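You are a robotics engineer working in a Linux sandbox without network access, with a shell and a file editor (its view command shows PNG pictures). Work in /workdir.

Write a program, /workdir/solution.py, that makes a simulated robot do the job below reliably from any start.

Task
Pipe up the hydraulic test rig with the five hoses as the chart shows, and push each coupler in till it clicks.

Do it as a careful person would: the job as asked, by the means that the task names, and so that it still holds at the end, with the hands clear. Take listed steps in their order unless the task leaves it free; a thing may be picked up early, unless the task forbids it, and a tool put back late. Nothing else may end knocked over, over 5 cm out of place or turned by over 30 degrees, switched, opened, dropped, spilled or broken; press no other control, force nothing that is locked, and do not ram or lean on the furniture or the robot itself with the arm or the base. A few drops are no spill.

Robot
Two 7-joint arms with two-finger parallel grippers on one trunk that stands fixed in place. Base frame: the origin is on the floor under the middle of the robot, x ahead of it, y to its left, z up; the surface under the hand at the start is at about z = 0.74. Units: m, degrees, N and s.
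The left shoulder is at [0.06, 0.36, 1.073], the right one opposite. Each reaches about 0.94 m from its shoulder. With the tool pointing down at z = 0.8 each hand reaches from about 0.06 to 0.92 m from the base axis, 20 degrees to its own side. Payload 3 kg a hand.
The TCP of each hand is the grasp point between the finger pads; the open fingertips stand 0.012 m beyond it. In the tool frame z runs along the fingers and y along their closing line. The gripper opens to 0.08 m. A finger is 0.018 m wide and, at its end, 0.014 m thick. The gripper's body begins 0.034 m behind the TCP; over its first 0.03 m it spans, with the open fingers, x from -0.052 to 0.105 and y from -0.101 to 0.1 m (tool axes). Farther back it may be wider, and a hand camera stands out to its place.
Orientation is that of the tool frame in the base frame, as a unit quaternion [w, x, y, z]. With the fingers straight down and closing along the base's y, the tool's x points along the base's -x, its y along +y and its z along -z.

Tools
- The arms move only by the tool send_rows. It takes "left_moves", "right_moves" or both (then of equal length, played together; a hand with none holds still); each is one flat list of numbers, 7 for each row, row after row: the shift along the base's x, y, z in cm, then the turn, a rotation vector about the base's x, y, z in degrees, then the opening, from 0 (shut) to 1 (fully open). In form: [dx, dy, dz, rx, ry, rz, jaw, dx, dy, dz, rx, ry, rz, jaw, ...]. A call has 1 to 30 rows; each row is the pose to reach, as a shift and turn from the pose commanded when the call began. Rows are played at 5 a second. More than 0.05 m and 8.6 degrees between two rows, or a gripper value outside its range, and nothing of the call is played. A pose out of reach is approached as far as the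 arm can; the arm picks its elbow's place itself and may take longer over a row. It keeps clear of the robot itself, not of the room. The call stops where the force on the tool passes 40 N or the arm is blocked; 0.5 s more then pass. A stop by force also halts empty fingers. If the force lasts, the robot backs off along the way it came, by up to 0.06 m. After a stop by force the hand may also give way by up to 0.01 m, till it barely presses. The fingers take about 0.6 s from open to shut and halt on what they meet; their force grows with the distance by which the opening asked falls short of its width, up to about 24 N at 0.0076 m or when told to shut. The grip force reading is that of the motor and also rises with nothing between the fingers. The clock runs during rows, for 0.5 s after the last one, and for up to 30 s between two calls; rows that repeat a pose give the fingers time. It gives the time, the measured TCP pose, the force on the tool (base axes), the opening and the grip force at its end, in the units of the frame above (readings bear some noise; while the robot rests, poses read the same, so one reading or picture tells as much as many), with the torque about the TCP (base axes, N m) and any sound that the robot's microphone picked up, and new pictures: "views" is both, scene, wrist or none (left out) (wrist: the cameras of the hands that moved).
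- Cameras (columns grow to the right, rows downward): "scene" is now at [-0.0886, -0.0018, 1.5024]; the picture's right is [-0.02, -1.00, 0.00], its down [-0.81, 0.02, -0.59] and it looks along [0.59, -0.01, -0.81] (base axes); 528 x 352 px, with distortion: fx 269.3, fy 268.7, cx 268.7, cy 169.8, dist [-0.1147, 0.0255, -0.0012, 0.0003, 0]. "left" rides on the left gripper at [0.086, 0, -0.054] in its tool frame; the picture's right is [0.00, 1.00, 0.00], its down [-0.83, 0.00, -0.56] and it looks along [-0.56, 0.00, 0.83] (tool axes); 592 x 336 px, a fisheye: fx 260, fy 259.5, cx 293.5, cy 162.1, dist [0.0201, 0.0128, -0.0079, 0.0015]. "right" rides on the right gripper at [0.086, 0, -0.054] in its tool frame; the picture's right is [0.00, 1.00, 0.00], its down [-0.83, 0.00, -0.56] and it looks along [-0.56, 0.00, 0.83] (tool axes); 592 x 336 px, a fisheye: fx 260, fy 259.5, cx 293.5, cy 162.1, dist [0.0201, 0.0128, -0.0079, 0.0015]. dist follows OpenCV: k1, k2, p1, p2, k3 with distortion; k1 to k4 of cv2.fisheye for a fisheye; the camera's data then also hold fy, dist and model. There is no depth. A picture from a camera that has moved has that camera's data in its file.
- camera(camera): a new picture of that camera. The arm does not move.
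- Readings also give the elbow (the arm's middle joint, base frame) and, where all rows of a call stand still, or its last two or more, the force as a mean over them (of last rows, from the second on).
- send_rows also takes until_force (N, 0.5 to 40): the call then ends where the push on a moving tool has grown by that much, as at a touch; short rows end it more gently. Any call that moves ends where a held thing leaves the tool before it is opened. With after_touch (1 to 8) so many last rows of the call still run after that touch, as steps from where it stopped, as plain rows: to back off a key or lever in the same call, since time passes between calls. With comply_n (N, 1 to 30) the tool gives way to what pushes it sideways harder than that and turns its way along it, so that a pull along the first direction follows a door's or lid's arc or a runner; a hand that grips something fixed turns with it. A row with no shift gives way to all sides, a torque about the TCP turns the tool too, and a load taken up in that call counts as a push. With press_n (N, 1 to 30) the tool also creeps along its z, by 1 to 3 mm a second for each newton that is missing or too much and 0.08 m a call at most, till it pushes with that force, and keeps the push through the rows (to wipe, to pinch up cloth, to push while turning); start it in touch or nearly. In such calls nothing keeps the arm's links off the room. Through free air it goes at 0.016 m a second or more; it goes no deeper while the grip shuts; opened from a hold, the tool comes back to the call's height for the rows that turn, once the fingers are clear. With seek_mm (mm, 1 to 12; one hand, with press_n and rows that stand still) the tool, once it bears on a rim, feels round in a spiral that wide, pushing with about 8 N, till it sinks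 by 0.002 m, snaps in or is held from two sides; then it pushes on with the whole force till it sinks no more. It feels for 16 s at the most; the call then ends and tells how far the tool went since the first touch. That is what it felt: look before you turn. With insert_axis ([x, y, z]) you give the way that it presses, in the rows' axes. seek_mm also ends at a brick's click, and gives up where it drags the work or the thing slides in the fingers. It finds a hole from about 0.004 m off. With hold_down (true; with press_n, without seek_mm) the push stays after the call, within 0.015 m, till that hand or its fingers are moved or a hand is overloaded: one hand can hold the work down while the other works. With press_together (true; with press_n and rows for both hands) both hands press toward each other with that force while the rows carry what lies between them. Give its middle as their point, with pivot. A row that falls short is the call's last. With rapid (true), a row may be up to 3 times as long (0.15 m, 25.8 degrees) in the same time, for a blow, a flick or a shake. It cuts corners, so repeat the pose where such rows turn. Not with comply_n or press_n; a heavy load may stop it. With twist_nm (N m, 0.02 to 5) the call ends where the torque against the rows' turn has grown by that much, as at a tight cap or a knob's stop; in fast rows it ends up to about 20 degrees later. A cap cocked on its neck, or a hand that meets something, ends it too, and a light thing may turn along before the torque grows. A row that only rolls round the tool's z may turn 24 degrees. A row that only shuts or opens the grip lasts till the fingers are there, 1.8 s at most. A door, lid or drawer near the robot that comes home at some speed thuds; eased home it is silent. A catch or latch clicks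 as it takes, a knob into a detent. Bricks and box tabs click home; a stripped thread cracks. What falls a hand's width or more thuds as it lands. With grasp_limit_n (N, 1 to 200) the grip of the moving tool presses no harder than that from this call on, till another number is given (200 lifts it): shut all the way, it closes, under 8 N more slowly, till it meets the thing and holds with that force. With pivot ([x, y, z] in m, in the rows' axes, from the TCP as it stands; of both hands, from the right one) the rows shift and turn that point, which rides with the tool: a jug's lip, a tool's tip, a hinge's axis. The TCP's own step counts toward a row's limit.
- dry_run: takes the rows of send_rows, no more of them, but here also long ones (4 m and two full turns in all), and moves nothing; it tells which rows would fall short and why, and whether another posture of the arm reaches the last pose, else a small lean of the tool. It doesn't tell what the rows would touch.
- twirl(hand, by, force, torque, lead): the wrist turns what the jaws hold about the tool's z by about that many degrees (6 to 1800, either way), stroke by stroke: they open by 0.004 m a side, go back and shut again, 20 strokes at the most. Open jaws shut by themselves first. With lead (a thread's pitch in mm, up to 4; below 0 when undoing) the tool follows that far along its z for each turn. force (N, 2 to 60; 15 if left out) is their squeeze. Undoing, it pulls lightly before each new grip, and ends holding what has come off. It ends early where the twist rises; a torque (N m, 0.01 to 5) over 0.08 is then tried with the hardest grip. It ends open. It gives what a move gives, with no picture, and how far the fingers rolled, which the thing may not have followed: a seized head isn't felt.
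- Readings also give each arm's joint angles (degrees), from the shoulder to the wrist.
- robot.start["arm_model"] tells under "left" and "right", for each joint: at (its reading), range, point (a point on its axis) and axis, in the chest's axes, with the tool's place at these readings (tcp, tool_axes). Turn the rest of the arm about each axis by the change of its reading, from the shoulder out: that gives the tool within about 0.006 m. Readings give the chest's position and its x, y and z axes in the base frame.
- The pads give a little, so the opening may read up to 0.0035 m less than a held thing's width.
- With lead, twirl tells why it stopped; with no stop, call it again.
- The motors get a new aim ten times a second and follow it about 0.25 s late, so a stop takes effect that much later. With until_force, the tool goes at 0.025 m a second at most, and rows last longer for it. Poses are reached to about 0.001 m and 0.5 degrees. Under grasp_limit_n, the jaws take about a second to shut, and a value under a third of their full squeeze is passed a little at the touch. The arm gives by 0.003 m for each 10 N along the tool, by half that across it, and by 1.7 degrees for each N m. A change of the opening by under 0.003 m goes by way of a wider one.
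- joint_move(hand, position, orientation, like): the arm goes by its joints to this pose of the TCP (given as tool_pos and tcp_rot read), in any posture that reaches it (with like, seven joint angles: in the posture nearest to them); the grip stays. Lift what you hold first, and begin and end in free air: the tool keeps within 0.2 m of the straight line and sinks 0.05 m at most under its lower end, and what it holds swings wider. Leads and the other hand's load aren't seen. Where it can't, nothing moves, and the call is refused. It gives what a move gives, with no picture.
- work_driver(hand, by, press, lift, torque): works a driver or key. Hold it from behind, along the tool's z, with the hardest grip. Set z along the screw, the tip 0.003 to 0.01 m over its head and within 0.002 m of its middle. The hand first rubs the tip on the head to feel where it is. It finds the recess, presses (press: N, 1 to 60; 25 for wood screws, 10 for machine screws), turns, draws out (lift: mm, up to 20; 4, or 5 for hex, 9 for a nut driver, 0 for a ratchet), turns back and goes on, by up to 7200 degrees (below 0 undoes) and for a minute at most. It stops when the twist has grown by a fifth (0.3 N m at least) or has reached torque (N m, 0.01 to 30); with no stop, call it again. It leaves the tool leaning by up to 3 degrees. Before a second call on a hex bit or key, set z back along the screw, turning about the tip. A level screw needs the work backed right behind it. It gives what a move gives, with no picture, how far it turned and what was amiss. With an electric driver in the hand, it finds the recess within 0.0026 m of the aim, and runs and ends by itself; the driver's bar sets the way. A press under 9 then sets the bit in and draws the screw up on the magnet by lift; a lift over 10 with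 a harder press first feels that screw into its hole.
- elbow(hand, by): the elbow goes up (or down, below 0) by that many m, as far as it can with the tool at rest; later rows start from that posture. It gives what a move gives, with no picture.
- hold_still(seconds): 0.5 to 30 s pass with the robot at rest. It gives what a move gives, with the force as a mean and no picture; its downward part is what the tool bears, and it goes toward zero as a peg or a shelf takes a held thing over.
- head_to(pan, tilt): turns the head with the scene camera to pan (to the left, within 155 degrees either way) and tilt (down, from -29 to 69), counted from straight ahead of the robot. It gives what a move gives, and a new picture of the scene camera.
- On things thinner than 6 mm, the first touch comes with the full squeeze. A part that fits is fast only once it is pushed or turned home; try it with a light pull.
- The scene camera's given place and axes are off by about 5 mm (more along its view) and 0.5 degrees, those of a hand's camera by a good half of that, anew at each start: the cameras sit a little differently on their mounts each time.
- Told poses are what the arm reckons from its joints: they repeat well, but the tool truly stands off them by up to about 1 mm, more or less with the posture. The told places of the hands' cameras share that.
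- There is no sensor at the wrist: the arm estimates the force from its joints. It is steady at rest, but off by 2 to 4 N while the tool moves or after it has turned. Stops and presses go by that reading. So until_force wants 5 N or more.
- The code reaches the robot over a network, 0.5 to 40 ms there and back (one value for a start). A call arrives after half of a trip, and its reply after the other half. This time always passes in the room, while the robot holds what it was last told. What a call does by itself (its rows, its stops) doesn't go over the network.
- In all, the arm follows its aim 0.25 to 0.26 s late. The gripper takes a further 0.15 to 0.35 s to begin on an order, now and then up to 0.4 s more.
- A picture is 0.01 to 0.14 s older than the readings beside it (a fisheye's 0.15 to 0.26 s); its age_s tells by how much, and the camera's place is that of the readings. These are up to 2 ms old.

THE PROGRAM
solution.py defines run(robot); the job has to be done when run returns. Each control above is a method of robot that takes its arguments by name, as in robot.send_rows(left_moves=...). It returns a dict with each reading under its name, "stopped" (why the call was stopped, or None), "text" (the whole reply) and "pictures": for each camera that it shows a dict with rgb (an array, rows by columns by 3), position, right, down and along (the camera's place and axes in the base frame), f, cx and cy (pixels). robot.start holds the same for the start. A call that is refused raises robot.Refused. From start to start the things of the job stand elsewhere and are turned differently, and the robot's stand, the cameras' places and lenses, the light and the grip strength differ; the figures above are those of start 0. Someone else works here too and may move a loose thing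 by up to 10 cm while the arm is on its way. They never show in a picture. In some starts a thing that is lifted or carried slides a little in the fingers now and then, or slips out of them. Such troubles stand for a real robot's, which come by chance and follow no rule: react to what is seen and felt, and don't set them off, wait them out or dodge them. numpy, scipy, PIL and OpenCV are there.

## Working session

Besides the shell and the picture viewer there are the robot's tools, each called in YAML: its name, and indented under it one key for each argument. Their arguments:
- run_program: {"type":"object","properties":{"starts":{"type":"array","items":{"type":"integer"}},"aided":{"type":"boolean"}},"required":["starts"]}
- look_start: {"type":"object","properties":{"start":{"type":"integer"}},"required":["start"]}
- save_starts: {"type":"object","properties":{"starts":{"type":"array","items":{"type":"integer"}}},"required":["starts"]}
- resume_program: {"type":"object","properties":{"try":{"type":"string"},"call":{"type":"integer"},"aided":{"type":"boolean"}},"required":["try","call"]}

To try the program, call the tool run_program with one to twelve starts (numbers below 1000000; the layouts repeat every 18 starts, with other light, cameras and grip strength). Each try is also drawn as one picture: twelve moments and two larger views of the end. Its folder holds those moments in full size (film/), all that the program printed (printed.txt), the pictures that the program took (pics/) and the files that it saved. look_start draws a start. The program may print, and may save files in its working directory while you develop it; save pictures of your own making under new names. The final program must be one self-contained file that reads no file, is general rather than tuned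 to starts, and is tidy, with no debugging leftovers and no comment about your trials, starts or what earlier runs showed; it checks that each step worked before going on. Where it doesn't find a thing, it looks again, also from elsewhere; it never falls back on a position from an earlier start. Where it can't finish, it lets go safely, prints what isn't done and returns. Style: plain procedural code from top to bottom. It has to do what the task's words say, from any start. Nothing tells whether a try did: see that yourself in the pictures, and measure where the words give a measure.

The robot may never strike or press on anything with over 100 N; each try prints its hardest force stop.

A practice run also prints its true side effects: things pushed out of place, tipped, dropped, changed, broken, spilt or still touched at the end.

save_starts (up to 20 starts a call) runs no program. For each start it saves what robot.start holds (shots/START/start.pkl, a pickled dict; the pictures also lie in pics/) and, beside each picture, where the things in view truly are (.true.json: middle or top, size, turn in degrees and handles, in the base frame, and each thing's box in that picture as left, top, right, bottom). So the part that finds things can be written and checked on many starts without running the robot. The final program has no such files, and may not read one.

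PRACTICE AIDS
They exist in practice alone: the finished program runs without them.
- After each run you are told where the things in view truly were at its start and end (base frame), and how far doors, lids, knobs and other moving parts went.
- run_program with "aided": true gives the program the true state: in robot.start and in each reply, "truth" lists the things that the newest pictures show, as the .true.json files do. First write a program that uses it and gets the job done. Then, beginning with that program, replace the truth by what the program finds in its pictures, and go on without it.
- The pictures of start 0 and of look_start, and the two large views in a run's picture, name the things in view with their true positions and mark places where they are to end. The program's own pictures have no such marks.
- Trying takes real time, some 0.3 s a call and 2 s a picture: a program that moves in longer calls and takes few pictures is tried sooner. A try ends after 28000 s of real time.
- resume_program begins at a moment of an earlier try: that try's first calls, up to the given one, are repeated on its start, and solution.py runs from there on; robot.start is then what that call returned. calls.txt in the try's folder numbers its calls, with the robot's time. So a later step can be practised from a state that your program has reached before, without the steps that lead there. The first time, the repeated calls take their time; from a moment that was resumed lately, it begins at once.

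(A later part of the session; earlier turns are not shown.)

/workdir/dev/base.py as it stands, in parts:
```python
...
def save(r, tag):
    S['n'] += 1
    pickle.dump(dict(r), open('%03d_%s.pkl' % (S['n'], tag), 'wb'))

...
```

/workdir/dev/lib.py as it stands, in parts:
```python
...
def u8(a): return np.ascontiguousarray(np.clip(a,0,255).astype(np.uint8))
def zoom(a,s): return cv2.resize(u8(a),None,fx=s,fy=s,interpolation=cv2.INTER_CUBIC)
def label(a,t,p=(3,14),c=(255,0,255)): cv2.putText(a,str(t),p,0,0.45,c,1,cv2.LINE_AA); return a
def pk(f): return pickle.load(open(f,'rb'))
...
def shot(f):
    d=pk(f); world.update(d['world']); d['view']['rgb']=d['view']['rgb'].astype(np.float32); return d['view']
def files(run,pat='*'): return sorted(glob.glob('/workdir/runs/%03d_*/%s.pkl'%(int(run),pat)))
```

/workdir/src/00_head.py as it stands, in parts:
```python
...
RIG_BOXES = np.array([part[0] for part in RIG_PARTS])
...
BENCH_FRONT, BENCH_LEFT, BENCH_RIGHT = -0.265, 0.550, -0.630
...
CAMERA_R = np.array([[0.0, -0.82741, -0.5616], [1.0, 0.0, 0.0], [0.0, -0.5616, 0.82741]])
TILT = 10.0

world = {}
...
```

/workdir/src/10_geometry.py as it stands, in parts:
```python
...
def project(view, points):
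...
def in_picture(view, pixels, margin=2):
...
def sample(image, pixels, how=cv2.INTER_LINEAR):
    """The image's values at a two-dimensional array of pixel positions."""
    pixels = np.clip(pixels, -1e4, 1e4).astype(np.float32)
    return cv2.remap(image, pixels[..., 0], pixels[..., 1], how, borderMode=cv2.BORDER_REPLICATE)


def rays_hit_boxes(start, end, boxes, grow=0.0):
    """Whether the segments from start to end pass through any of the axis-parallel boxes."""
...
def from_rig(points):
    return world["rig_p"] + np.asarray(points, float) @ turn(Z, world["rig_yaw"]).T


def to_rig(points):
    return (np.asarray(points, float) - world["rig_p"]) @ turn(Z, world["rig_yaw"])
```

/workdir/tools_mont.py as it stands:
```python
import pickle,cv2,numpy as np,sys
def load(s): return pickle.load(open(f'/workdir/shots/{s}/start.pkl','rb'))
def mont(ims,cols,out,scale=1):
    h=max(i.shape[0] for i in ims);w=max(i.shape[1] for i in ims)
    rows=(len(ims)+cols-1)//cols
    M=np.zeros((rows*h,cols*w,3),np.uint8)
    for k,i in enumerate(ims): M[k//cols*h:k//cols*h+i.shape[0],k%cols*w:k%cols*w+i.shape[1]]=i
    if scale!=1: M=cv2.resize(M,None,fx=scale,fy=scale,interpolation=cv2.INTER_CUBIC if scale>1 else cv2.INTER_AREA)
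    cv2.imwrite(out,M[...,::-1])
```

```bash
cd /workdir && cat src/20_rig.py src/40_arms.py
```

```text
# ---------------------------------------------------------------- finding the rig and the table

def colour_features(rgb):
    r, g, b = rgb[..., 0], rgb[..., 1], rgb[..., 2]
    return np.stack([(r + g + b) / 3, (r + g) / 2 - b, r - g], -1)


def find_rig(view, near=None):
    """Slides the rig's model over the table; gives its best place, yaw and correlation."""
    points, colours = [], []
    for (x0, x1, y0, y1, z0, z1), colour in RIG_PARTS + [((-0.03, 0.13, -0.41, 0.33, -0.001, 0.0), (185,) * 3)]:
        xs, ys, zs = [lo + (hi - lo) * (np.arange(n) + 0.5) / n for lo, hi in ((x0, x1), (y0, y1), (z0, z1))
                      for n in [max(1, round((hi - lo) / 0.012))]]
        faces = [(x, y, z1 + 1e-4) for x in xs for y in ys] + [(x0 - 1e-4, y, z) for y in ys for z in zs]
        points += faces
        colours += [colour] * len(faces)
    points, colours = np.array(points), colour_features(np.array(colours, float))

    def best_of(poses, eye, stride, blur):
        seen = np.flatnonzero(~rays_hit_boxes(points, eye, RIG_BOXES))[::stride]
        model = colours[seen] - colours[seen].mean(0)
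        image = colour_features(cv2.GaussianBlur(view["rgb"], (0, 0), blur))
        scores = []
        for part in np.array_split(poses, len(poses) // 1500 + 1):
            spin = Rot.from_euler("z", part[:, 2], degrees=True).as_matrix()
            placed = points[seen] @ spin.transpose(0, 2, 1) + np.c_[part[:, :2], np.full(len(part), TABLE_Z)][:, None]
            got = sample(image, project(view, placed))
            got -= got.mean(1, keepdims=True)
            scores.append((got * model).sum((1, 2)) / np.sqrt((got ** 2 + 20).sum((1, 2)) * (model ** 2).sum()))
        scores = np.concatenate(scores)
        return poses[scores.argmax()], scores.max()

    pose = near
    if near is None:
        grid = itertools.product(np.arange(0.36, 0.9, 0.02), np.arange(-0.35, 0.45, 0.02), np.arange(-30, 31, 5.0))
        pose, _ = best_of(np.array(list(grid)), np.array([-0.65, 0.0, 0.76]), 5, 2.0)
    for size in (1.0, 0.3, 0.1):
        steps = np.array(list(itertools.product(range(-3, 4), repeat=3))) * [0.006, 0.006, 1.5]
        eye = (view["p"] - at_height(pose, TABLE_Z)) @ turn(Z, pose[2])
        pose, score = best_of(pose + size * steps, eye, 1, 0.7)
    return at_height(pose, TABLE_Z), float(pose[2]), float(score)


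def soft_disc(radius, edge, blur):
    return 0.5 - 0.5 * np.tanh((radius - edge) / blur)


def find_ring(view, guess, reach):
    """Where the middle of the brass ring near guess meets the port face, or None."""
    ahead, side = heading(world["rig_yaw"]), heading(world["rig_yaw"] + 90)
    sight = guess - view["p"]
    if unit(sight) @ ahead < 0.55 or not in_picture(view, project(view, guess), 20):
        return None
    blur = 0.9 * norm(sight) / view["f"][0]
    steps = 0.0004 * np.arange(-int(reach / 0.0004) - 17, int(reach / 0.0004) + 18)
    patch = sample(view["rgb"], project(view, guess + steps[None, :, None] * side + steps[:, None, None] * Z))
    warmth = (patch[..., 0] - patch[..., 2]) / (patch[..., 0] + patch[..., 2] + 20)
    radius = 0.0004 * np.hypot(*np.mgrid[-17:18, -17:18])
    match = cv2.matchTemplate(warmth, np.float32(1 - soft_disc(radius, 0.0042, blur)), cv2.TM_CCOEFF_NORMED,
                              mask=np.float32(radius < 0.0068))
    match = np.nan_to_num(match, posinf=0)
    row, col = np.unravel_index(match.argmax(), match.shape)
    if match.max() < 0.75:
        return None
    middle = guess + steps[col + 17] * side + steps[row + 17] * Z

    half = int(0.014 / blur) + 1
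    pixels = np.mgrid[-half:half + 1, -half:half + 1].reshape(2, -1).T + project(view, middle).astype(int)
    pixels = pixels[in_picture(view, pixels, 0)]
    lines = rays(view, pixels)
    offsets = view["p"] - middle + lines * ((middle - view["p"]) @ ahead / (lines @ ahead))[:, None]
    keep = norm(offsets) < 0.010
    flat, colours = 1000 * offsets[keep] @ np.c_[side, Z], view["rgb"][pixels[keep, 1], pixels[keep, 0]]

    def misfit(q):
        r = norm(flat - q[:2])
        discs = np.stack([np.ones_like(r)] + [soft_disc(r, edge * q[2], 1000 * blur * q[3])
                                              for edge in (3.2, 4.3, 7.4)], 1)
        return (colours - discs @ np.linalg.lstsq(discs, colours, rcond=None)[0]).ravel()

    fit = least_squares(misfit, [0.01, 0.01, 1, 1], loss="soft_l1", f_scale=6,
                        bounds=([-2, -2, 0.85, 0.4], [2, 2, 1.15, 2.5]), max_nfev=15)
    if norm(fit.x[:2]) > 1.2 or np.median(np.abs(fit.fun)) > 9:
        return None
    return middle + (fit.x[0] * side + fit.x[1] * Z) / 1000


def fit_ports(views):
    """Sets the rig's place from the rings in these views; gives how many of them agree."""
    seen = []
    for view in views:
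        for port in PORTS:
            ring = find_ring(view, from_rig(port), 0.010)
            if ring is not None:
                seen.append((view, port, project(view, ring)))
    if len(seen) < 4:
        return 0
    before = np.r_[world["rig_p"], world["rig_yaw"]]

    def misfit(q):
        return np.concatenate([project(view, q[:3] + turn(Z, q[3]) @ port) - pixel for view, port, pixel in seen])

    fit = least_squares(misfit, before, loss="cauchy", x_scale=[0.001, 0.001, 0.001, 0.2])
    agree = int((norm(fit.fun.reshape(-1, 2)) < 2.5).sum())
    if agree >= 4:
        world.update(rig_p=fit.x[:3], rig_yaw=float(fit.x[3]))
    dbg('ports', fit.x.round(4), [(round(s[1][1], 3), *e.round(1).tolist()) for s, e in zip(seen, fit.fun.reshape(-1, 2))])
    return agree


def find_mount(view, width):
    """How a hand camera really sits, from the outlines of the two finger pads; None if unclear."""
    view = dict(view, p=CAMERA_P, R=CAMERA_R)
    outline = [((0.0088, 0.0015, 0.0104), (0.0088, 0.0070, 0.0104), Z),
               ((0.0088, 0.0096, -0.0015), (0.0088, 0.0096, 0.0084), Y),
               ((0.0068, 0.0087, -0.0045), (-0.0068, 0.0087, -0.0045), Y),
               ((-0.0088, 0.0010, -0.0045), (-0.0088, 0.0060, -0.0045), -Z)]
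    points = np.array([(np.linspace(a, b, 8) + Y * width / 2) * [1, s, 1] for s in (1, -1) for a, b, _ in outline])
    outward = np.array([[out * [1, s, 1]] for s in (1, -1) for _, _, out in outline])
    pixels = project(view, points)
    normals = unit(np.gradient(pixels, axis=1))[..., ::-1] * [-1, 1]
    normals *= np.sign(((project(view, points + 0.001 * outward) - pixels) * normals).sum(-1, keepdims=True))
    points, normals = points.reshape(-1, 3), normals.reshape(-1, 2)
    grey = cv2.GaussianBlur(view["rgb"].mean(-1), (0, 0), 0.8)
    across = np.arange(-0.009, 0.0091, 0.0006)
    shifts = np.array(list(itertools.product(across, across, np.arange(-0.015, 0.0151, 0.0015))))
    pixels = project(view, points - (shifts @ CAMERA_R.T)[:, None])
    best = np.clip(sample(grey, pixels + 2.5 * normals) - sample(grey, pixels - 2.5 * normals), -20, 60).mean(1).argmax()
    lines = pixels[best][:, None] + np.arange(-3, 3.01, 0.1)[:, None] * normals[:, None]
    rise = sample(grey, lines + normals[:, None], cv2.INTER_CUBIC) - sample(grey, lines - normals[:, None], cv2.INTER_CUBIC)
    edges, clear = lines[np.arange(len(lines)), rise.argmax(1)], rise.max(1) > 12

    def misfit(mount):
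        off = ((project(remounted(view, mount), points) - edges) * normals).sum(1)[clear]
        return np.r_[off / 0.5, mount / [0.002, 0.002, 0.004, 0.004, 0.004, 0.004]]

    fit = least_squares(misfit, np.r_[shifts[best], 0, 0, 0], loss="soft_l1", x_scale=0.001)
    dbg('mount', (fit.x * 1e3).round(2), (np.abs(fit.fun[:-6]) < 1.2).sum())
    return fit.x if (np.abs(fit.fun[:-6]) < 1.2).sum() >= 44 else None


# ---------------------------------------------------------------- the arms' kinematics

def joint_frames(hand, q):
    """For a batch of joint angles: the TCP, the tool's axes and each joint's point and axis."""
    model = world["arm_model"][hand]
    spin, shift = np.tile(np.eye(3), (len(q), 1, 1)), np.tile(world["chest"], (len(q), 1))
    points, axes = [], []
    for k, (point, axis) in enumerate(zip(np.array(model["point"]), unit(model["axis"]))):
        points.append(spin @ point + shift)
        axes.append(spin @ axis)
        angle = np.radians(q[:, k] - model["at"][k])[:, None, None]
        cross = np.array([[0, -axis[2], axis[1]], [axis[2], 0, -axis[0]], [-axis[1], axis[0], 0]])
        spin = spin @ (np.eye(3) + np.sin(angle) * cross + (1 - np.cos(angle)) * (cross @ cross))
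        shift = points[-1] - spin @ point
    return (spin @ np.array(model["tcp"]) + shift, spin @ np.array(model["tool_axes"]).T,
            np.stack(points, 1), np.stack(axes, 1))


def joints_toward(hand, q, p, R, rounds):
    """Least joint motion toward a pose, as the robot moves; gives the joints and what is left over."""
    for _ in range(rounds):
        tcp, tool, points, axes = joint_frames(hand, q)
        jacobian = np.concatenate([np.cross(axes, tcp[:, None] - points), axes], 2)
        error = np.c_[p - tcp, 0.5 * np.cross(tool, R, axis=-2).sum(-1)]
        square = jacobian.transpose(0, 2, 1) @ jacobian + 1e-4 * np.eye(6)
        step = np.degrees(jacobian @ np.linalg.solve(square, error[..., None]))[..., 0]
        q = q + step * np.minimum(1, 25 / (np.abs(step).max(1, keepdims=True) + 1e-9))
    return q, norm(error * [1, 1, 1, 0.2, 0.2, 0.2])


def arm_balls(hand, q):
    """Balls that cover the arm from the elbow to the fingers: their middles and radii."""
    tcp, tool, points, axes = joint_frames(hand, q)
    inward = -1 if hand == "left" else 1
    elbow, wrist, back = points[:, 3], points[:, 5], -tool[:, :, 2]
    up_arm = -axes[:, 4] * inward
    balls = [(elbow + 0.06 * axes[:, 3], 0.068), (elbow - 0.06 * axes[:, 3], 0.068), (wrist + 0.28 * up_arm, 0.065),
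             (wrist + 0.14 * up_arm + 0.04 * inward * axes[:, 5], 0.08), (wrist, 0.062),
             (wrist + 0.08 * inward * axes[:, 5], 0.058), (tcp + 0.24 * back, 0.06), (tcp + 0.14 * back, 0.075),
             (tcp + 0.07 * back + 0.07 * tool[:, :, 1], 0.045), (tcp + 0.07 * back - 0.07 * tool[:, :, 1], 0.045),
             (tcp + 0.06 * back + 0.09 * tool[:, :, 0], 0.025), (tcp + 0.06 * back, 0.056), (tcp + 0.01 * back, 0.03)]
    return np.stack([middle for middle, _ in balls], 1), np.array([radius for _, radius in balls])


def posture_room(hand, q):
    """How far postures stay from the joints' ends and the wall, in degrees; 2 mm count as one."""
    ends = np.array(world["arm_model"][hand]["range"])
    room = np.minimum(q - ends[:, 0], ends[:, 1] - q).min(1)
    middles, radii = arm_balls(hand, q)
    wall = (to_rig(middles)[..., 1] - radii).min(1) - BENCH_RIGHT
    return np.minimum.reduce([room, q[:, 3] - 35, 4 + wall / 0.002])


def postures_for(hand, p, R):
    """Joint angles that reach a pose, with the elbow in various places."""
    inward = -1 if hand == "left" else 1
    swing = inward * yaw_of(p - world["chest"] - world["arm_model"][hand]["point"][0])
    spin = wrap(swing - inward * yaw_of(-R[:, 0]) + 45) - 45
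    seeds = [[swing + lean, 15, -lean, 125, wrist, 30, spin + lap - wrist] for lap in (-360, 0, 360)
             for lean, wrist in ((0, 0), (-20, -15), (20, 15), (-45, -35), (45, 35), (-60, -70), (60, 70))
             if -240 < spin + lap - wrist < 150]
    q, left_over = joints_toward(hand, np.array(seeds, float), p, R, 12)
    return q[(left_over < 0.002) & (posture_room(hand, q) > 4)]


def poses_along(path, step, step_deg):
    """The poses after the first of a path, in steps no longer than given."""
    poses = []
    for (p0, R0), (p1, R1) in zip(path, path[1:]):
        spin = Rot.from_matrix(R1 @ R0.T).as_rotvec()
        count = max(1, int(np.ceil(max(norm(p1 - p0) / step, np.degrees(norm(spin)) / step_deg))))
        parts = np.arange(1, count + 1)[:, None] / count
        poses += zip(p0 + parts * (p1 - p0), Rot.from_rotvec(parts * spin).as_matrix() @ R0)
    return poses


def best_posture(hand, path, q=None):
    """The posture at a path's start that follows it most easily, and its cost; None if none does."""
    first = q = postures_for(hand, *path[0]) if q is None else np.array([q])
    if len(q) == 0:
        return None, np.inf
    room, travel = np.full(len(q), 90.0), np.zeros(len(q))
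    for p, R in poses_along(path, 0.05, 15):
        moved, left_over = joints_toward(hand, q, p, R, 2)
        room = np.minimum(room, np.where(left_over < 0.02, posture_room(hand, moved), -1))
        travel += np.abs(moved - q).max(1)
        q = moved
        if room.max() < 5:
            return None, np.inf
    cost = (np.maximum(22 - room, 0) / 10) ** 2 + travel / 600 + (np.abs(first[:, 2]) + np.abs(first[:, 4])) / 150
    cost[room < 5] = np.inf
    return first[cost.argmin()], float(cost.min())


# ---------------------------------------------------------------- moving and looking

def take_readings(reply):
    for hand in HANDS:
        if hand + "_tool_pos" in reply:
            w, x, y, z = reply[hand + "_tcp_rot"]
            world[hand].update(p=np.array(reply[hand + "_tool_pos"], float), R=Rot.from_quat([x, y, z, w]).as_matrix(),
                               q=np.array(reply[hand + "_joint angles"], float), width=reply[hand + "_grip_width"],
                               force=np.array(reply[hand + "_force"], float))
    return reply


def move(hand, path=(), opening=None, speed=0.2, hold=0, **options):
    """Plays a path of (position, axes) poses; gives the last reply."""
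    arm = world[hand]
    if opening is not None:
        arm["opening"] = opening
    poses = poses_along([arm["aim"]] + list(path), speed / 5, 8.0)
    poses += [poses[-1] if poses else arm["aim"]] * hold
    while True:
        batch, poses = poses[:22], poses[22:]
        p0, R0 = arm["aim"]
        rows = [np.r_[100 * (p - p0), Rot.from_matrix(R @ R0.T).as_rotvec(degrees=True), arm["opening"] / 0.08]
                for p, R in batch]
        reply = take_readings(world["robot"].send_rows(**{hand + "_moves": np.ravel(rows).tolist()}, **options))
        fell_short = "out of reach" in reply["text"] and norm(arm["p"] - batch[-1][0]) > 0.004
        arm["aim"] = (arm["p"], arm["R"]) if reply["stopped"] or fell_short else batch[-1]
        if fell_short:
            reply = dict(reply, stopped=reply["stopped"] or "out of reach")
        if reply["stopped"] or not poses:
            return reply


def glide(hand, path, **options):
    """A move that is meant to meet nothing."""
    reply = move(hand, path, **options)
    if reply["stopped"]:
        raise Failed(f"the {hand} hand was stopped: {reply['stopped']}")


def swing(hand, p, R, q=None):
    """Goes by the joints through free air to a pose, in the posture q."""
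    arm = world[hand]
    if q is None:
        q, _ = best_posture(hand, [(p, R), (p, R)])
    if q is None:
        raise Failed(f"the {hand} arm does not reach {p.round(2)}")
    if np.abs(q - arm["q"]).max() < 0.7:
        return
    x, y, z, w = Rot.from_matrix(R).as_quat()
    try:
        reply = take_readings(world["robot"].joint_move(hand=hand, position=p.tolist(), like=q.tolist(),
                                                        orientation=[float(v) for v in (w, x, y, z)]))
    except world["robot"].Refused as refusal:
        raise Failed(f"the {hand} arm has no way there: {refusal}") from None
    arm["aim"] = (arm["p"], arm["R"])
    if reply["stopped"] or norm(arm["p"] - p) > 0.01:
        raise Failed(f"the {hand} arm was stopped: {reply['stopped']}")


def rig_pose(x, y, z, yaw=0.0, tilt=0.0, roll=0.0):
    return from_rig([x, y, z]), tool_axes(world["rig_yaw"] + yaw, tilt, roll)


def look(hand, tag=''):
    """A picture of a hand's camera, with its true place and the tool's pose that goes with it."""
    view = as_view(world["robot"].camera(camera=hand)["pictures"][hand])
    tool = view["R"] @ CAMERA_R.T
    view.update(tool_R=tool, tool_p=view["p"] - tool @ CAMERA_P, width=world[hand]["width"])
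    dbg_save(tag, remounted(view, world[hand]["mount"]), hand)
    return remounted(view, world[hand]["mount"])
```

```bash
cd /workdir && cat build.sh dev/dbg.py dev/e6.py dev/lib.py
```

```text
#!/bin/bash
cd /workdir; cat src/*.py $1 dev/dbg.py > solution.py; python3 -m py_compile solution.py; date


# ---- development only
import pickle as _pk, time as _time
_n = [0]
def dbg(*a):
    print('[%.0f c%d]' % (world.get('_t', 0), world.get('_calls', 0)), *a)
def dbg_save(tag, view, hand, **more):
    _n[0] += 1
    w = {k: v for k, v in world.items() if k not in ('robot', 'views', 'map')}
    _pk.dump(dict(view=dict(view, rgb=view['rgb'].astype(np.uint8)), hand=hand, world=w, **more), open('%03d_%s.pkl' % (_n[0], tag), 'wb'))
    dbg('pic', _n[0], tag, hand)
class Rec:
    def __init__(s, r): s.r = r; s.start = r.start; s.Refused = r.Refused
    def __getattr__(s, name):
        def call(**k):
            r = getattr(s.r, name)(**k)
            world['_t'] = r.get('time_s', world.get('_t', 0)); world['_calls'] = world.get('_calls', 0) + 1
            if 'truth' in r: world['_truth'] = r['truth']
            if name in ('send_rows', 'joint_move', 'hold_still'):
                h = k.get('hand') or ('left' if 'left_moves' in k else 'right')
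                extra = [l for l in r['text'].split('\n') if not l.startswith(('left_', 'right_', 'chest', 'head p', 'time_s', 'left joints', 'right joints', 'stop'))]
                dbg('   .', name[:5], h[0], r[h + '_tool_pos'], 'F', r[h + '_force'], 'w', r[h + '_grip_width'], r[h + '_gripper_force'], 'q', np.round(r[h + '_joint angles']).astype(int).tolist(), (r['stopped'] or '')[:130], *extra)
            return r
        return call
np.set_printoptions(suppress=True, linewidth=200)
_run = run
def run(robot):
    _run(Rec(robot))


def lookout(hand):
    return rig_pose(-0.08, 0.26 if hand == "left" else -0.26, 0.26, tilt=-22)

def run(robot):
    world.update(robot=robot, arm_model=robot.start["arm_model"], chest=np.array(robot.start["chest position"]), left={}, right={})
    take_readings(robot.start)
    p, yaw, score = find_rig(as_view(robot.start["pictures"]["scene"]))
    world.update(rig_p=p, rig_yaw=yaw); dbg(p, yaw, score)
    for hand in HANDS:
        arm = world[hand]
        arm.update(aim=(arm["p"], arm["R"]), opening=0.08, mount=find_mount(as_view(robot.start["pictures"][hand]), arm["width"]))
    for hand in HANDS:
        swing(hand, *lookout(hand))
    for hand, sides in (("left", (0.2, 0.03)), ("right", (-0.26, -0.08))):
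        move(hand, opening=0.026, hold=2)
        v = look(hand, 'over')
        p, yaw, score = find_rig(v, np.r_[world['rig_p'][:2], world['rig_yaw']]); dbg(p, yaw, score)
        world.update(rig_p=p, rig_yaw=yaw)
        views = []
        for s in sides:
            glide(hand, [rig_pose(-0.045, s, 0.125, tilt=TILT)], hold=2)
            views.append(look(hand, 'ports'))
        fit_ports(views)
        if hand == 'right':
            glide(hand, [rig_pose(0.02, -0.06, 0.32, tilt=15)], hold=1, opening=0.08)
            look(hand, 'chart')
        swing(hand, *lookout(hand))
import glob,pickle,json,time,sys,os
for _f in sorted(glob.glob('/workdir/src/*.py')): exec(compile(open(_f).read(),_f,'exec'))
from tools_mont import mont,load
def u8(a): return np.ascontiguousarray(np.clip(a,0,255).astype(np.uint8))
def zoom(a,s): return cv2.resize(u8(a),None,fx=s,fy=s,interpolation=cv2.INTER_CUBIC)
def label(a,t,p=(3,14),c=(255,0,255)): cv2.putText(a,str(t),p,0,0.45,c,1,cv2.LINE_AA); return a
def pk(f): return pickle.load(open(f,'rb'))
np.set_printoptions(suppress=True,linewidth=200)
def dbg(*a):
    if os.environ.get('V'): print(*a)
def dbg_save(*a,**k): pass
def shot(f):
    d=pk(f); world.update(d['world']); d['view']['rgb']=d['view']['rgb'].astype(np.float32); return d['view']
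def files(run,pat='*'): return sorted(glob.glob('/workdir/runs/%03d_*/%s.pkl'%(int(run),pat)))
```

```bash
cd /workdir && cat tools_mont.py && ls runs/008_start1 && cat > tmp/x.py <<'E'
import sys; sys.path.insert(0,'/workdir'); exec(open('/workdir/dev/lib.py').read())
ims=[label(u8(shot(f)['rgb']),f[14:]) for f in files(8,'*over')]
from PIL import Image
rows=[np.hstack(ims[i:i+2]) for i in range(0,8,2)]
Image.fromarray(np.vstack(rows)).save('tmp/a.png')
E
python3 tmp/x.py
```

```text
import pickle,cv2,numpy as np,sys
def load(s): return pickle.load(open(f'/workdir/shots/{s}/start.pkl','rb'))
def mont(ims,cols,out,scale=1):
    h=max(i.shape[0] for i in ims);w=max(i.shape[1] for i in ims)
    rows=(len(ims)+cols-1)//cols
    M=np.zeros((rows*h,cols*w,3),np.uint8)
    for k,i in enumerate(ims): M[k//cols*h:k//cols*h+i.shape[0],k%cols*w:k%cols*w+i.shape[1]]=i
    if scale!=1: M=cv2.resize(M,None,fx=scale,fy=scale,interpolation=cv2.INTER_CUBIC if scale>1 else cv2.INTER_AREA)
    cv2.imwrite(out,M[...,::-1])
001_over.pkl
002_ports.pkl
003_ports.pkl
004_over.pkl
005_ports.pkl
006_ports.pkl
007_chart.pkl
calls.txt
film
film.png
pics
printed.txt
solution.py
```

View /workdir/tmp/a.png

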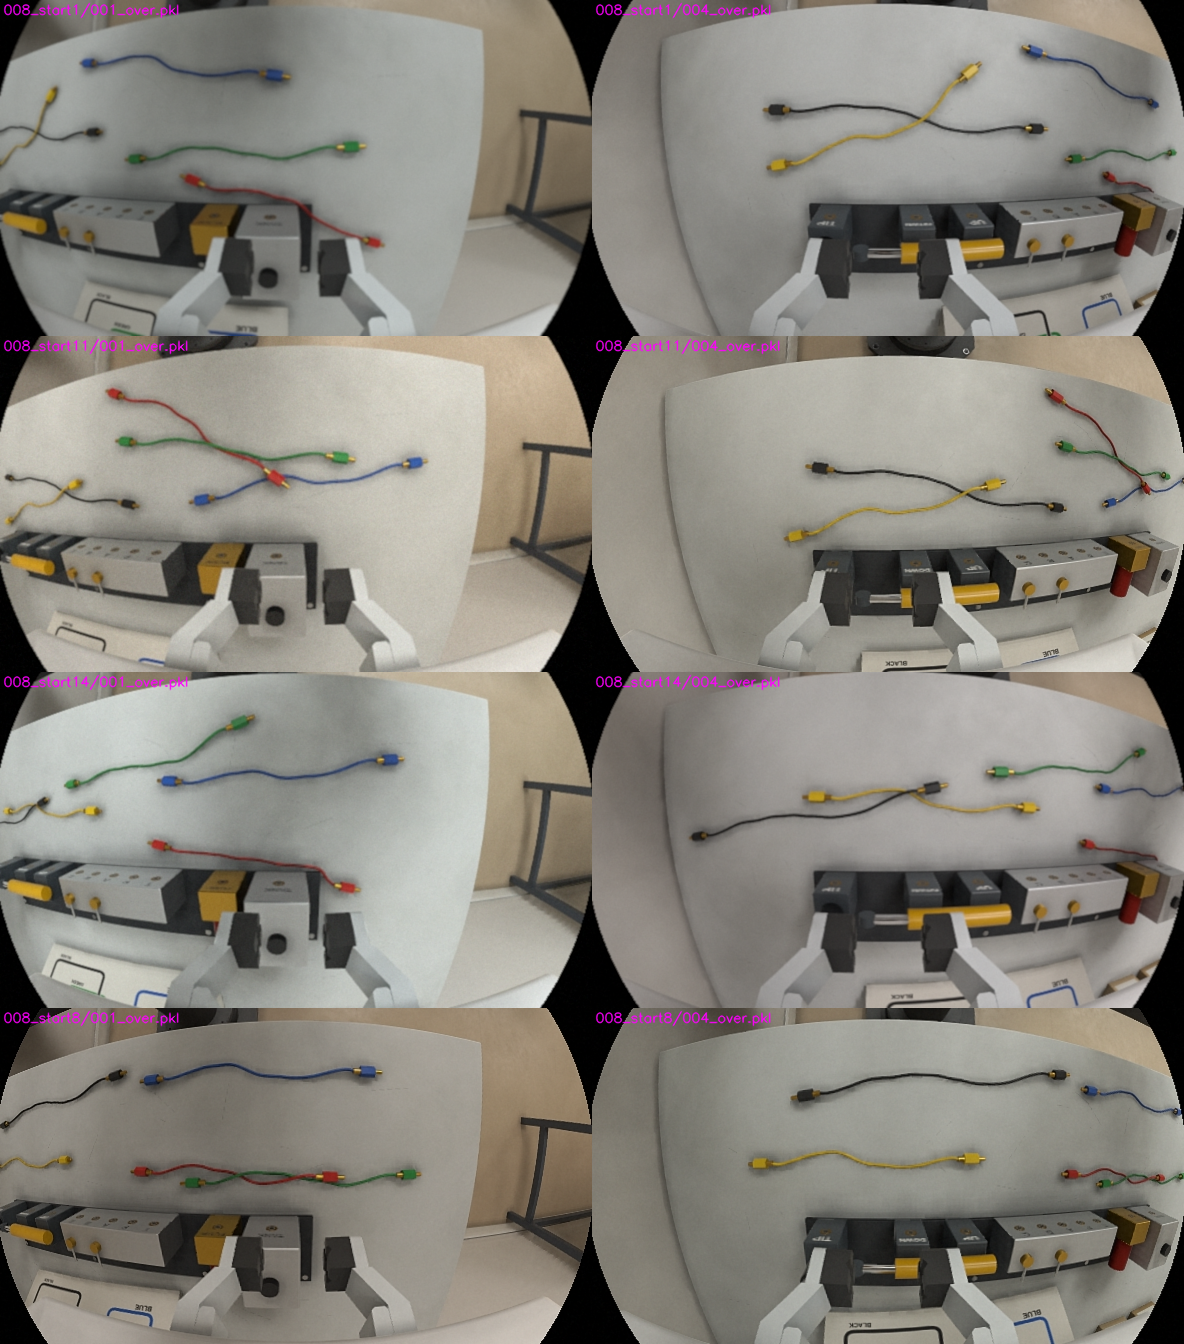

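```bash
cd /workdir && cat > tmp/x.py <<'E'
import sys; sys.path.insert(0,'/workdir'); exec(open('/workdir/dev/lib.py').read())
ims=[label(u8(shot(f)['rgb']),f[14:]) for f in files(8,'*chart')]
ims+=[u8(load(s)['pictures']['scene']['rgb']) for s in (1,14)]
mont(ims,2,'tmp/a.png')
E
python3 tmp/x.py
```

```text
(no output)
```

View /workdir/tmp/a.png

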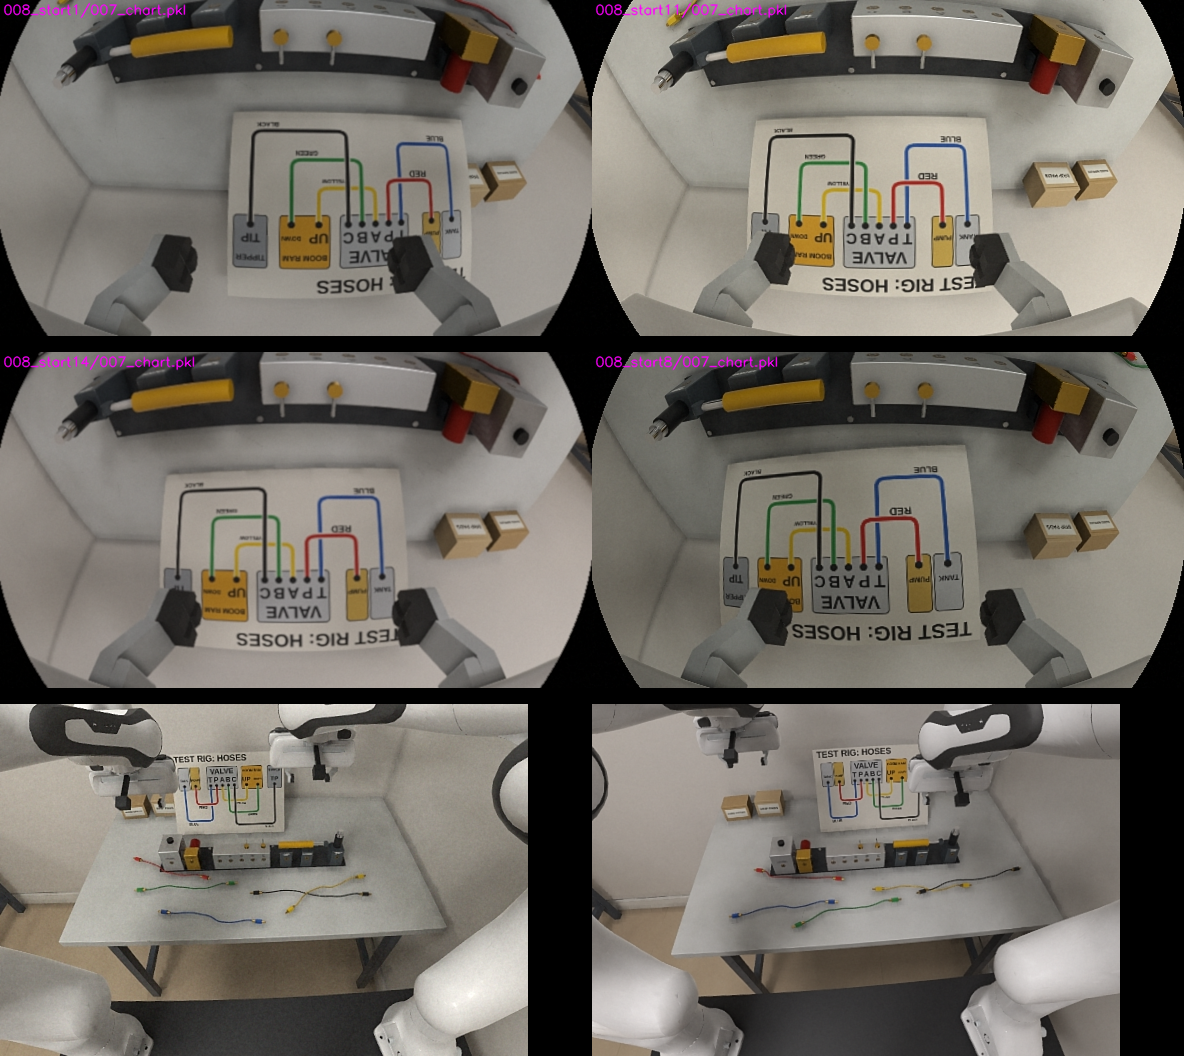

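```bash
cd /workdir && cat > dev/dbg.py <<'E'


# ---- development only
import pickle as _pk, time as _time, traceback as _tb
_n = [0]
def dbg(*a):
    with open('log.txt', 'a') as f:
        print('[%.0f c%d]' % (world.get('_t', 0), world.get('_calls', 0)), *a, file=f)
def dbg_save(tag, view, hand, **more):
    _n[0] += 1
    w = {k: v for k, v in world.items() if k not in ('robot', 'views', 'map')}
    _pk.dump(dict(view=dict(view, rgb=view['rgb'].astype(np.uint8)), hand=hand, world=w, **more), open('%03d_%s.pkl' % (_n[0], tag), 'wb'))
    dbg('pic', _n[0], tag, hand)
class Rec:
    def __init__(s, r): s.r = r; s.start = r.start; s.Refused = r.Refused
    def __getattr__(s, name):
        def call(**k):
            r = getattr(s.r, name)(**k)
            world['_t'] = r.get('time_s', world.get('_t', 0)); world['_calls'] = world.get('_calls', 0) + 1
            if 'truth' in r: world['_truth'] = r['truth']
            if name in ('send_rows', 'joint_move'):
                h = k.get('hand') or ('left' if 'left_moves' in k else 'right')
                extra = [l for l in r['text'].split('\n') if not l.startswith(('left_', 'right_', 'chest', 'head p', 'time_s', 'left joints', 'right joints', 'stop'))]
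                p = (1000 * to_rig(r[h + '_tool_pos'])).round(1).tolist() if 'rig_p' in world else r[h + '_tool_pos']
                dbg('   .', name[:5], h[0], p, 'F', r[h + '_force'], 'w', r[h + '_grip_width'], r[h + '_gripper_force'], 'q', *np.round(r[h + '_joint angles']).astype(int).tolist(), ('STOP ' + r['stopped'][:150]) if r['stopped'] else '', *extra)
            return r
        return call
np.set_printoptions(suppress=True, linewidth=200)
_run = run
def run(robot):
    try:
        _run(Rec(robot))
    except Exception:
        dbg('CRASH', _tb.format_exc())
        raise
E
cat > tmp/x.py <<'E'
import sys; sys.path.insert(0,'/workdir'); exec(open('/workdir/dev/lib.py').read())
f=files(8,'*over')[0]; v=shot(f); print(json.dumps(world['_truth'])[:1200])
E
python3 tmp/x.py
```

```text
[{"name": "blue hose", "centre": [0.415, 0.152, 0.744], "corners": [[0.395, 0.023, 0.746], [0.395, 0.023, 0.746], [0.435, 0.282, 0.746], [0.435, 0.282, 0.746]], "top_z": 0.747}, {"name": "blue hose coupler", "centre": [0.438, 0.3, 0.746], "size": [0.013, 0.015, 0.04], "yaw": 44.0, "tilt": 90, "foot_top_z": [0.74, 0.753]}, {"name": "blue hose coupler", "centre": [0.393, 0.004, 0.746], "size": [0.013, 0.015, 0.04], "yaw": 49.0, "tilt": 90, "foot_top_z": [0.74, 0.753]}, {"name": "red hose", "centre": [0.616, 0.316, 0.747], "corners": [[0.583, 0.2, 0.747], [0.583, 0.2, 0.747], [0.669, 0.426, 0.746], [0.669, 0.426, 0.746]], "top_z": 0.75}, {"name": "red hose coupler", "centre": [0.675, 0.444, 0.746], "size": [0.013, 0.015, 0.04], "yaw": 5.0, "tilt": 90, "foot_top_z": [0.74, 0.753]}, {"name": "red hose coupler", "centre": [0.577, 0.182, 0.746], "size": [0.013, 0.015, 0.04], "yaw": 119.0, "tilt": 90, "foot_top_z": [0.74, 0.753]}, {"name": "yellow hose", "centre": [0.509, -0.212, 0.745],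 "corners": [[0.444, -0.107, 0.747], [0.553, -0.33, 0.747], [0.553, -0.33, 0.747], [0.444, -0.107, 0.747]], "top_z": 0.747}, {"name": "yellow hose coupler", "centre": [0.431, -0.093, 0.746], "size": [0.013,
```

```bash
cd /workdir && cat > src/30_hoses.py <<'E'


# ---------------------------------------------------------------- finding the hoses

def hidden_by_hand(view, points):
    """Whether the view's own fingers or palm stand between its camera and the points."""
    half = view["width"] / 2
    boxes = [(-0.012, 0.012, *sorted((s * (half - 0.003), s * (half + wide))), -0.04, far)
             for s in (1, -1) for wide, far in ((0.019, 0.015), (0.040, -0.012))]
    boxes.append((-0.022, 0.022, -0.105, 0.105, -0.06, -0.032))
    eye, points = [(p - view["tool_p"]) @ view["tool_R"] for p in (view["p"], points)]
    return rays_hit_boxes(eye, points, np.array(boxes))


def against_ground(picture, seen, size):
    """Each pixel's colour as a share of the plain ground's around it."""
    filled = np.where(seen[..., None], picture, np.median(picture[seen], 0))
    for _ in range(2):
        ground = cv2.medianBlur(filled.astype(np.uint8), size).astype(np.float32)
        plain = np.float32(seen & (np.abs(picture - ground).max(-1) < 0.25 * ground.max(-1)))[..., None] + 1e-3
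        ground = cv2.blur(np.where(plain > 0.5, picture, ground) * plain, (size, size)) / cv2.blur(plain, (size, size))[..., None]
        filled = np.where(seen[..., None], picture, ground)
    return (filled + 1) / (ground + 1)


def bench_picture(view, xs, ys):
    """The bench from above on a grid of the rig's frame, against its own colour, and where it is seen."""
    grid = np.stack(np.meshgrid(xs, ys, [AXIS_Z], indexing="ij"), -1)[:, :, 0]
    coarse = grid[1::3, 1::3]
    seen = (in_picture(view, project(view, from_rig(coarse)), 4) & ~hidden_by_hand(view, from_rig(coarse))
            & ~rays_hit_boxes(to_rig(view["p"]), coarse, RIG_BOXES, 0.004)
            & (coarse[..., 0] > BENCH_FRONT) & (coarse[..., 1] < BENCH_LEFT) & (coarse[..., 1] > BENCH_RIGHT + 0.012))
    seen = cv2.resize(np.uint8(seen), grid.shape[1::-1], interpolation=cv2.INTER_NEAREST) > 0
    picture = sample(view["rgb"], project(view, from_rig(grid)), cv2.INTER_CUBIC).clip(0, 255)
    return against_ground(picture, seen, 2 * int(0.025 / (xs[1] - xs[0])) + 1), seen
E
sed -i 's/^TILT = 10.0/TILT = 10.0\nAXIS_Z = 0.0065/' src/00_head.py
cat > tmp/x.py <<'E'
import sys; sys.path.insert(0,'/workdir'); exec(open('/workdir/dev/lib.py').read())
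fs=files(8,'*over'); ims=[]
xs=np.arange(-0.28,0.12,0.001); ys=np.arange(-0.63,0.55,0.001)
for a,b in zip(fs[::2],fs[1::2]):
    vs=[shot(a),shot(b)]; tr=pk(a)['world']['_truth']+pk(b)['world']['_truth']
    shot(a.replace('001_over','007_chart'))
    t=time.time()
    P=[bench_picture(v,xs,ys) for v in vs]; print(time.time()-t)
    use=(P[0][1]&((ys>0)[None]|~P[1][1]))
    r=np.where(use[...,None],P[0][0],P[1][0]); seen=P[0][1]|P[1][1]
    out={}
    for o in tr:
        if 'coupler' in o['name']:
            p=to_rig(o['centre']); i,j=int((p[0]-xs[0])*1000),int((p[1]-ys[0])*1000)
            out[o['name'][:5],j]=r[i-2:i+3,j-2:j+3].mean((0,1)).round(2)
    print(*[(k[0],*map(float,np.round(v.astype(float),2))) for k,v in sorted(out.items())])
    ims.append(u8(r*200*np.where(seen,1,0.7)[...,None])[::-1,::-1])
mont(ims,1,'tmp/a.png',0.9)
E
python3 tmp/x.py
```

```text
0.6091146469116211
('black', 0.29, 0.29, 0.3) ('black', 0.32, 0.31, 0.32) ('blue ', 0.42, 0.56, 0.91) ('blue ', 0.4, 0.58, 1.01) ('green', 0.34, 0.75, 0.41) ('green', 0.35, 0.78, 0.43) ('red h', 1.11, 0.35, 0.32) ('red h', 1.0, 0.86, 0.85) ('yello', 1.27, 1.07, 0.24) ('yello', 1.27, 1.1, 0.61)
0.5522587299346924
('black', 0.28, 0.27, 0.27) ('black', 0.29, 0.28, 0.29) ('blue ', 0.33, 0.53, 0.98) ('blue ', 0.34, 0.52, 0.95) ('green', 0.34, 0.77, 0.42) ('green', 0.42, 0.81, 0.48) ('red h', 1.03, 0.42, 0.4) ('red h', 1.23, 0.45, 0.43) ('yello', 1.24, 1.04, 0.2) ('yello', 1.18, 0.99, 0.24)
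0.5098228454589844
('black', 0.29, 0.29, 0.29) ('black', 0.41, 0.41, 0.42) ('blue ', 0.31, 0.54, 1.0) ('blue ', 0.35, 0.52, 0.93) ('green', 0.53, 0.87, 0.59) ('green', 0.45, 0.79, 0.52) ('red h', 1.17, 0.33, 0.31) ('red h', 1.13, 0.36, 0.33) ('yello', 1.29, 1.08, 0.23) ('yello', 1.25, 1.05, 0.29)
0.5180041790008545
('black', 0.26, 0.26, 0.26) ('black', 0.28, 0.28, 0.28) ('blue ', 0.28, 0.46, 0.83) ('blue ', 0.4, 0.55, 0.94) ('green', 0.38, 0.85, 0.46) ('green', 0.32, 0.76, 0.4) ('red h', 1.06, 0.31, 0.28) ('red h', 1.09, 0.31, 0.28) ('yello', 1.29, 1.08, 0.23) ('yello', 1.23, 1.03, 0.27)
```

View /workdir/tmp/a.png

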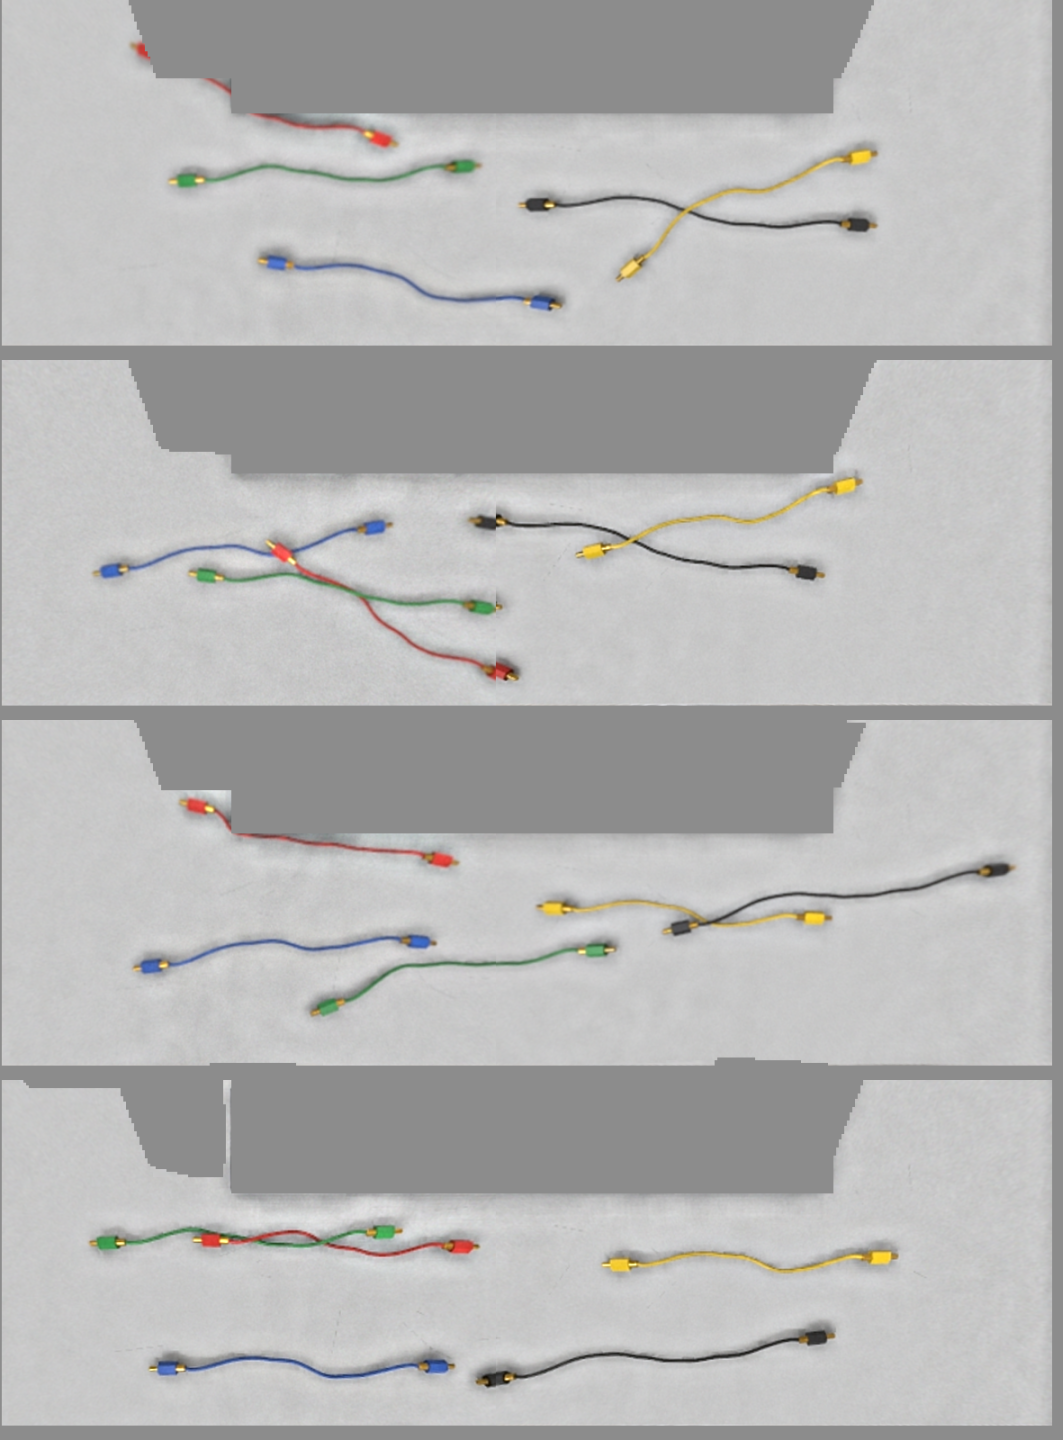

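```bash
cd /workdir && ls runs/004_start0 runs/005_start0 runs/003_start0 | tr '\n' ' '; cat dev/e2.py | head -60
```

```text
runs/003_start0: 001_park.pkl 002_hi.pkl 003_hi.pkl 004_lo.pkl 005_lo.pkl 006_lo.pkl 007_lo.pkl 008_c.pkl 009_c.pkl 010_c.pkl 011_lo.pkl 012_lo.pkl 013_lo.pkl 014_chart.pkl calls.txt film film.png pics printed.txt solution.py  runs/004_start0: 001_ba.pkl 002_ba.pkl 003_ba.pkl 004_ba.pkl 005_ba.pkl 006_ba.pkl 007_ba.pkl 008_ba.pkl 009_ba.pkl 010_ba.pkl 011_hand.pkl 012_c.pkl 013_c.pkl 014_touch.pkl 015_grip.pkl 016_lift.pkl 017_carry.pkl 018_hand.pkl 019_carry.pkl calls.txt film film.png pics printed.txt solution.py  runs/005_start0: 001_front.pkl 002_in.pkl 003_open.pkl 004_up.pkl 005_up.pkl calls.txt film film.png pics printed.txt solution.py 
def ori(yaw, tilt, roll=0):
    return turn([0,0,1],yaw)@turn([1,0,0],roll)@turn([0,1,0],-tilt)@DOWN

def run(robot):
    begin(robot)
    move('right', [0.45, -0.45, 1.1])
    for p,yaw,tilt,roll in [([0.48,0.26,0.86],0,10,0),([0.45,0.22,0.88],40,5,0),([0.45,0.2,0.88],-40,5,0),([0.48,0.1,0.82],0,20,0),([0.46,0.06,0.84],0,20,20),([0.46,0.06,0.84],0,20,-20),([0.46,0.04,0.87],45,0,0),([0.46,0.0,0.87],-45,0,0),([0.48,-0.05,0.82],0,20,0),([0.47,-0.2,0.82],0,20,0)]:
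        move('left', p, R=ori(yaw,tilt,roll), views='wrist', tag='ba', hold=1)
    move('left', [0.35, 0.1, 0.95], R=ori(0,0))
    move('right', [0.35, -0.25, 0.95], R=ori(90,50), views='both', tag='hand', hold=1)
    move('right', [0.45, -0.45, 1.1], R=DOWN)
    R=ori(-92.3,20)
    move('left', [0.295, 0.081, 0.82], R=R, jaw=0.45, views='wrist', tag='c')
    move('left', [0.295, 0.085, 0.765], views='wrist', tag='c')
    move('left', [0.295, 0.085, 0.745], step=0.002, until_force=5, views='wrist', tag='touch')
    move('left', S['left']['p']+[0,0,0.0015], hold=1)
    move('left', jaw=0, hold=3, views='wrist', tag='grip')
    move('left', S['left']['p']+[0,0,0.05], views='wrist', tag='lift')
    move('left', [0.40,0.136,0.80], R=ori(0,20), step=0.015, views='both', tag='carry')
    move('right', [0.42, 0.0, 0.86], R=ori(90,30), views='both', tag='hand', hold=1)
    move('right', [0.45, -0.45, 1.1], R=DOWN)
    move('left', [0.47,0.136,0.795], R=ori(0,20), step=0.015, views='both', tag='carry')
```

```bash
cd /workdir && cat > tmp/x.py <<'E'
import sys; sys.path.insert(0,'/workdir'); exec(open('/workdir/dev/lib.py').read())
ims=[]
for f in ['003_start0/009_c','003_start0/010_c','004_start0/013_c','004_start0/015_grip','004_start0/017_carry','005_start0/001_front']:
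    d=pk(f'runs/{f}.pkl'); P=d['pictures']; p=P.get('left') or P.get('right')
    ims.append(label(zoom(p['rgb'][150:336,200:390],2),f))
mont(ims,3,'tmp/a.png')
E
python3 tmp/x.py
```

```text
(no output)
```

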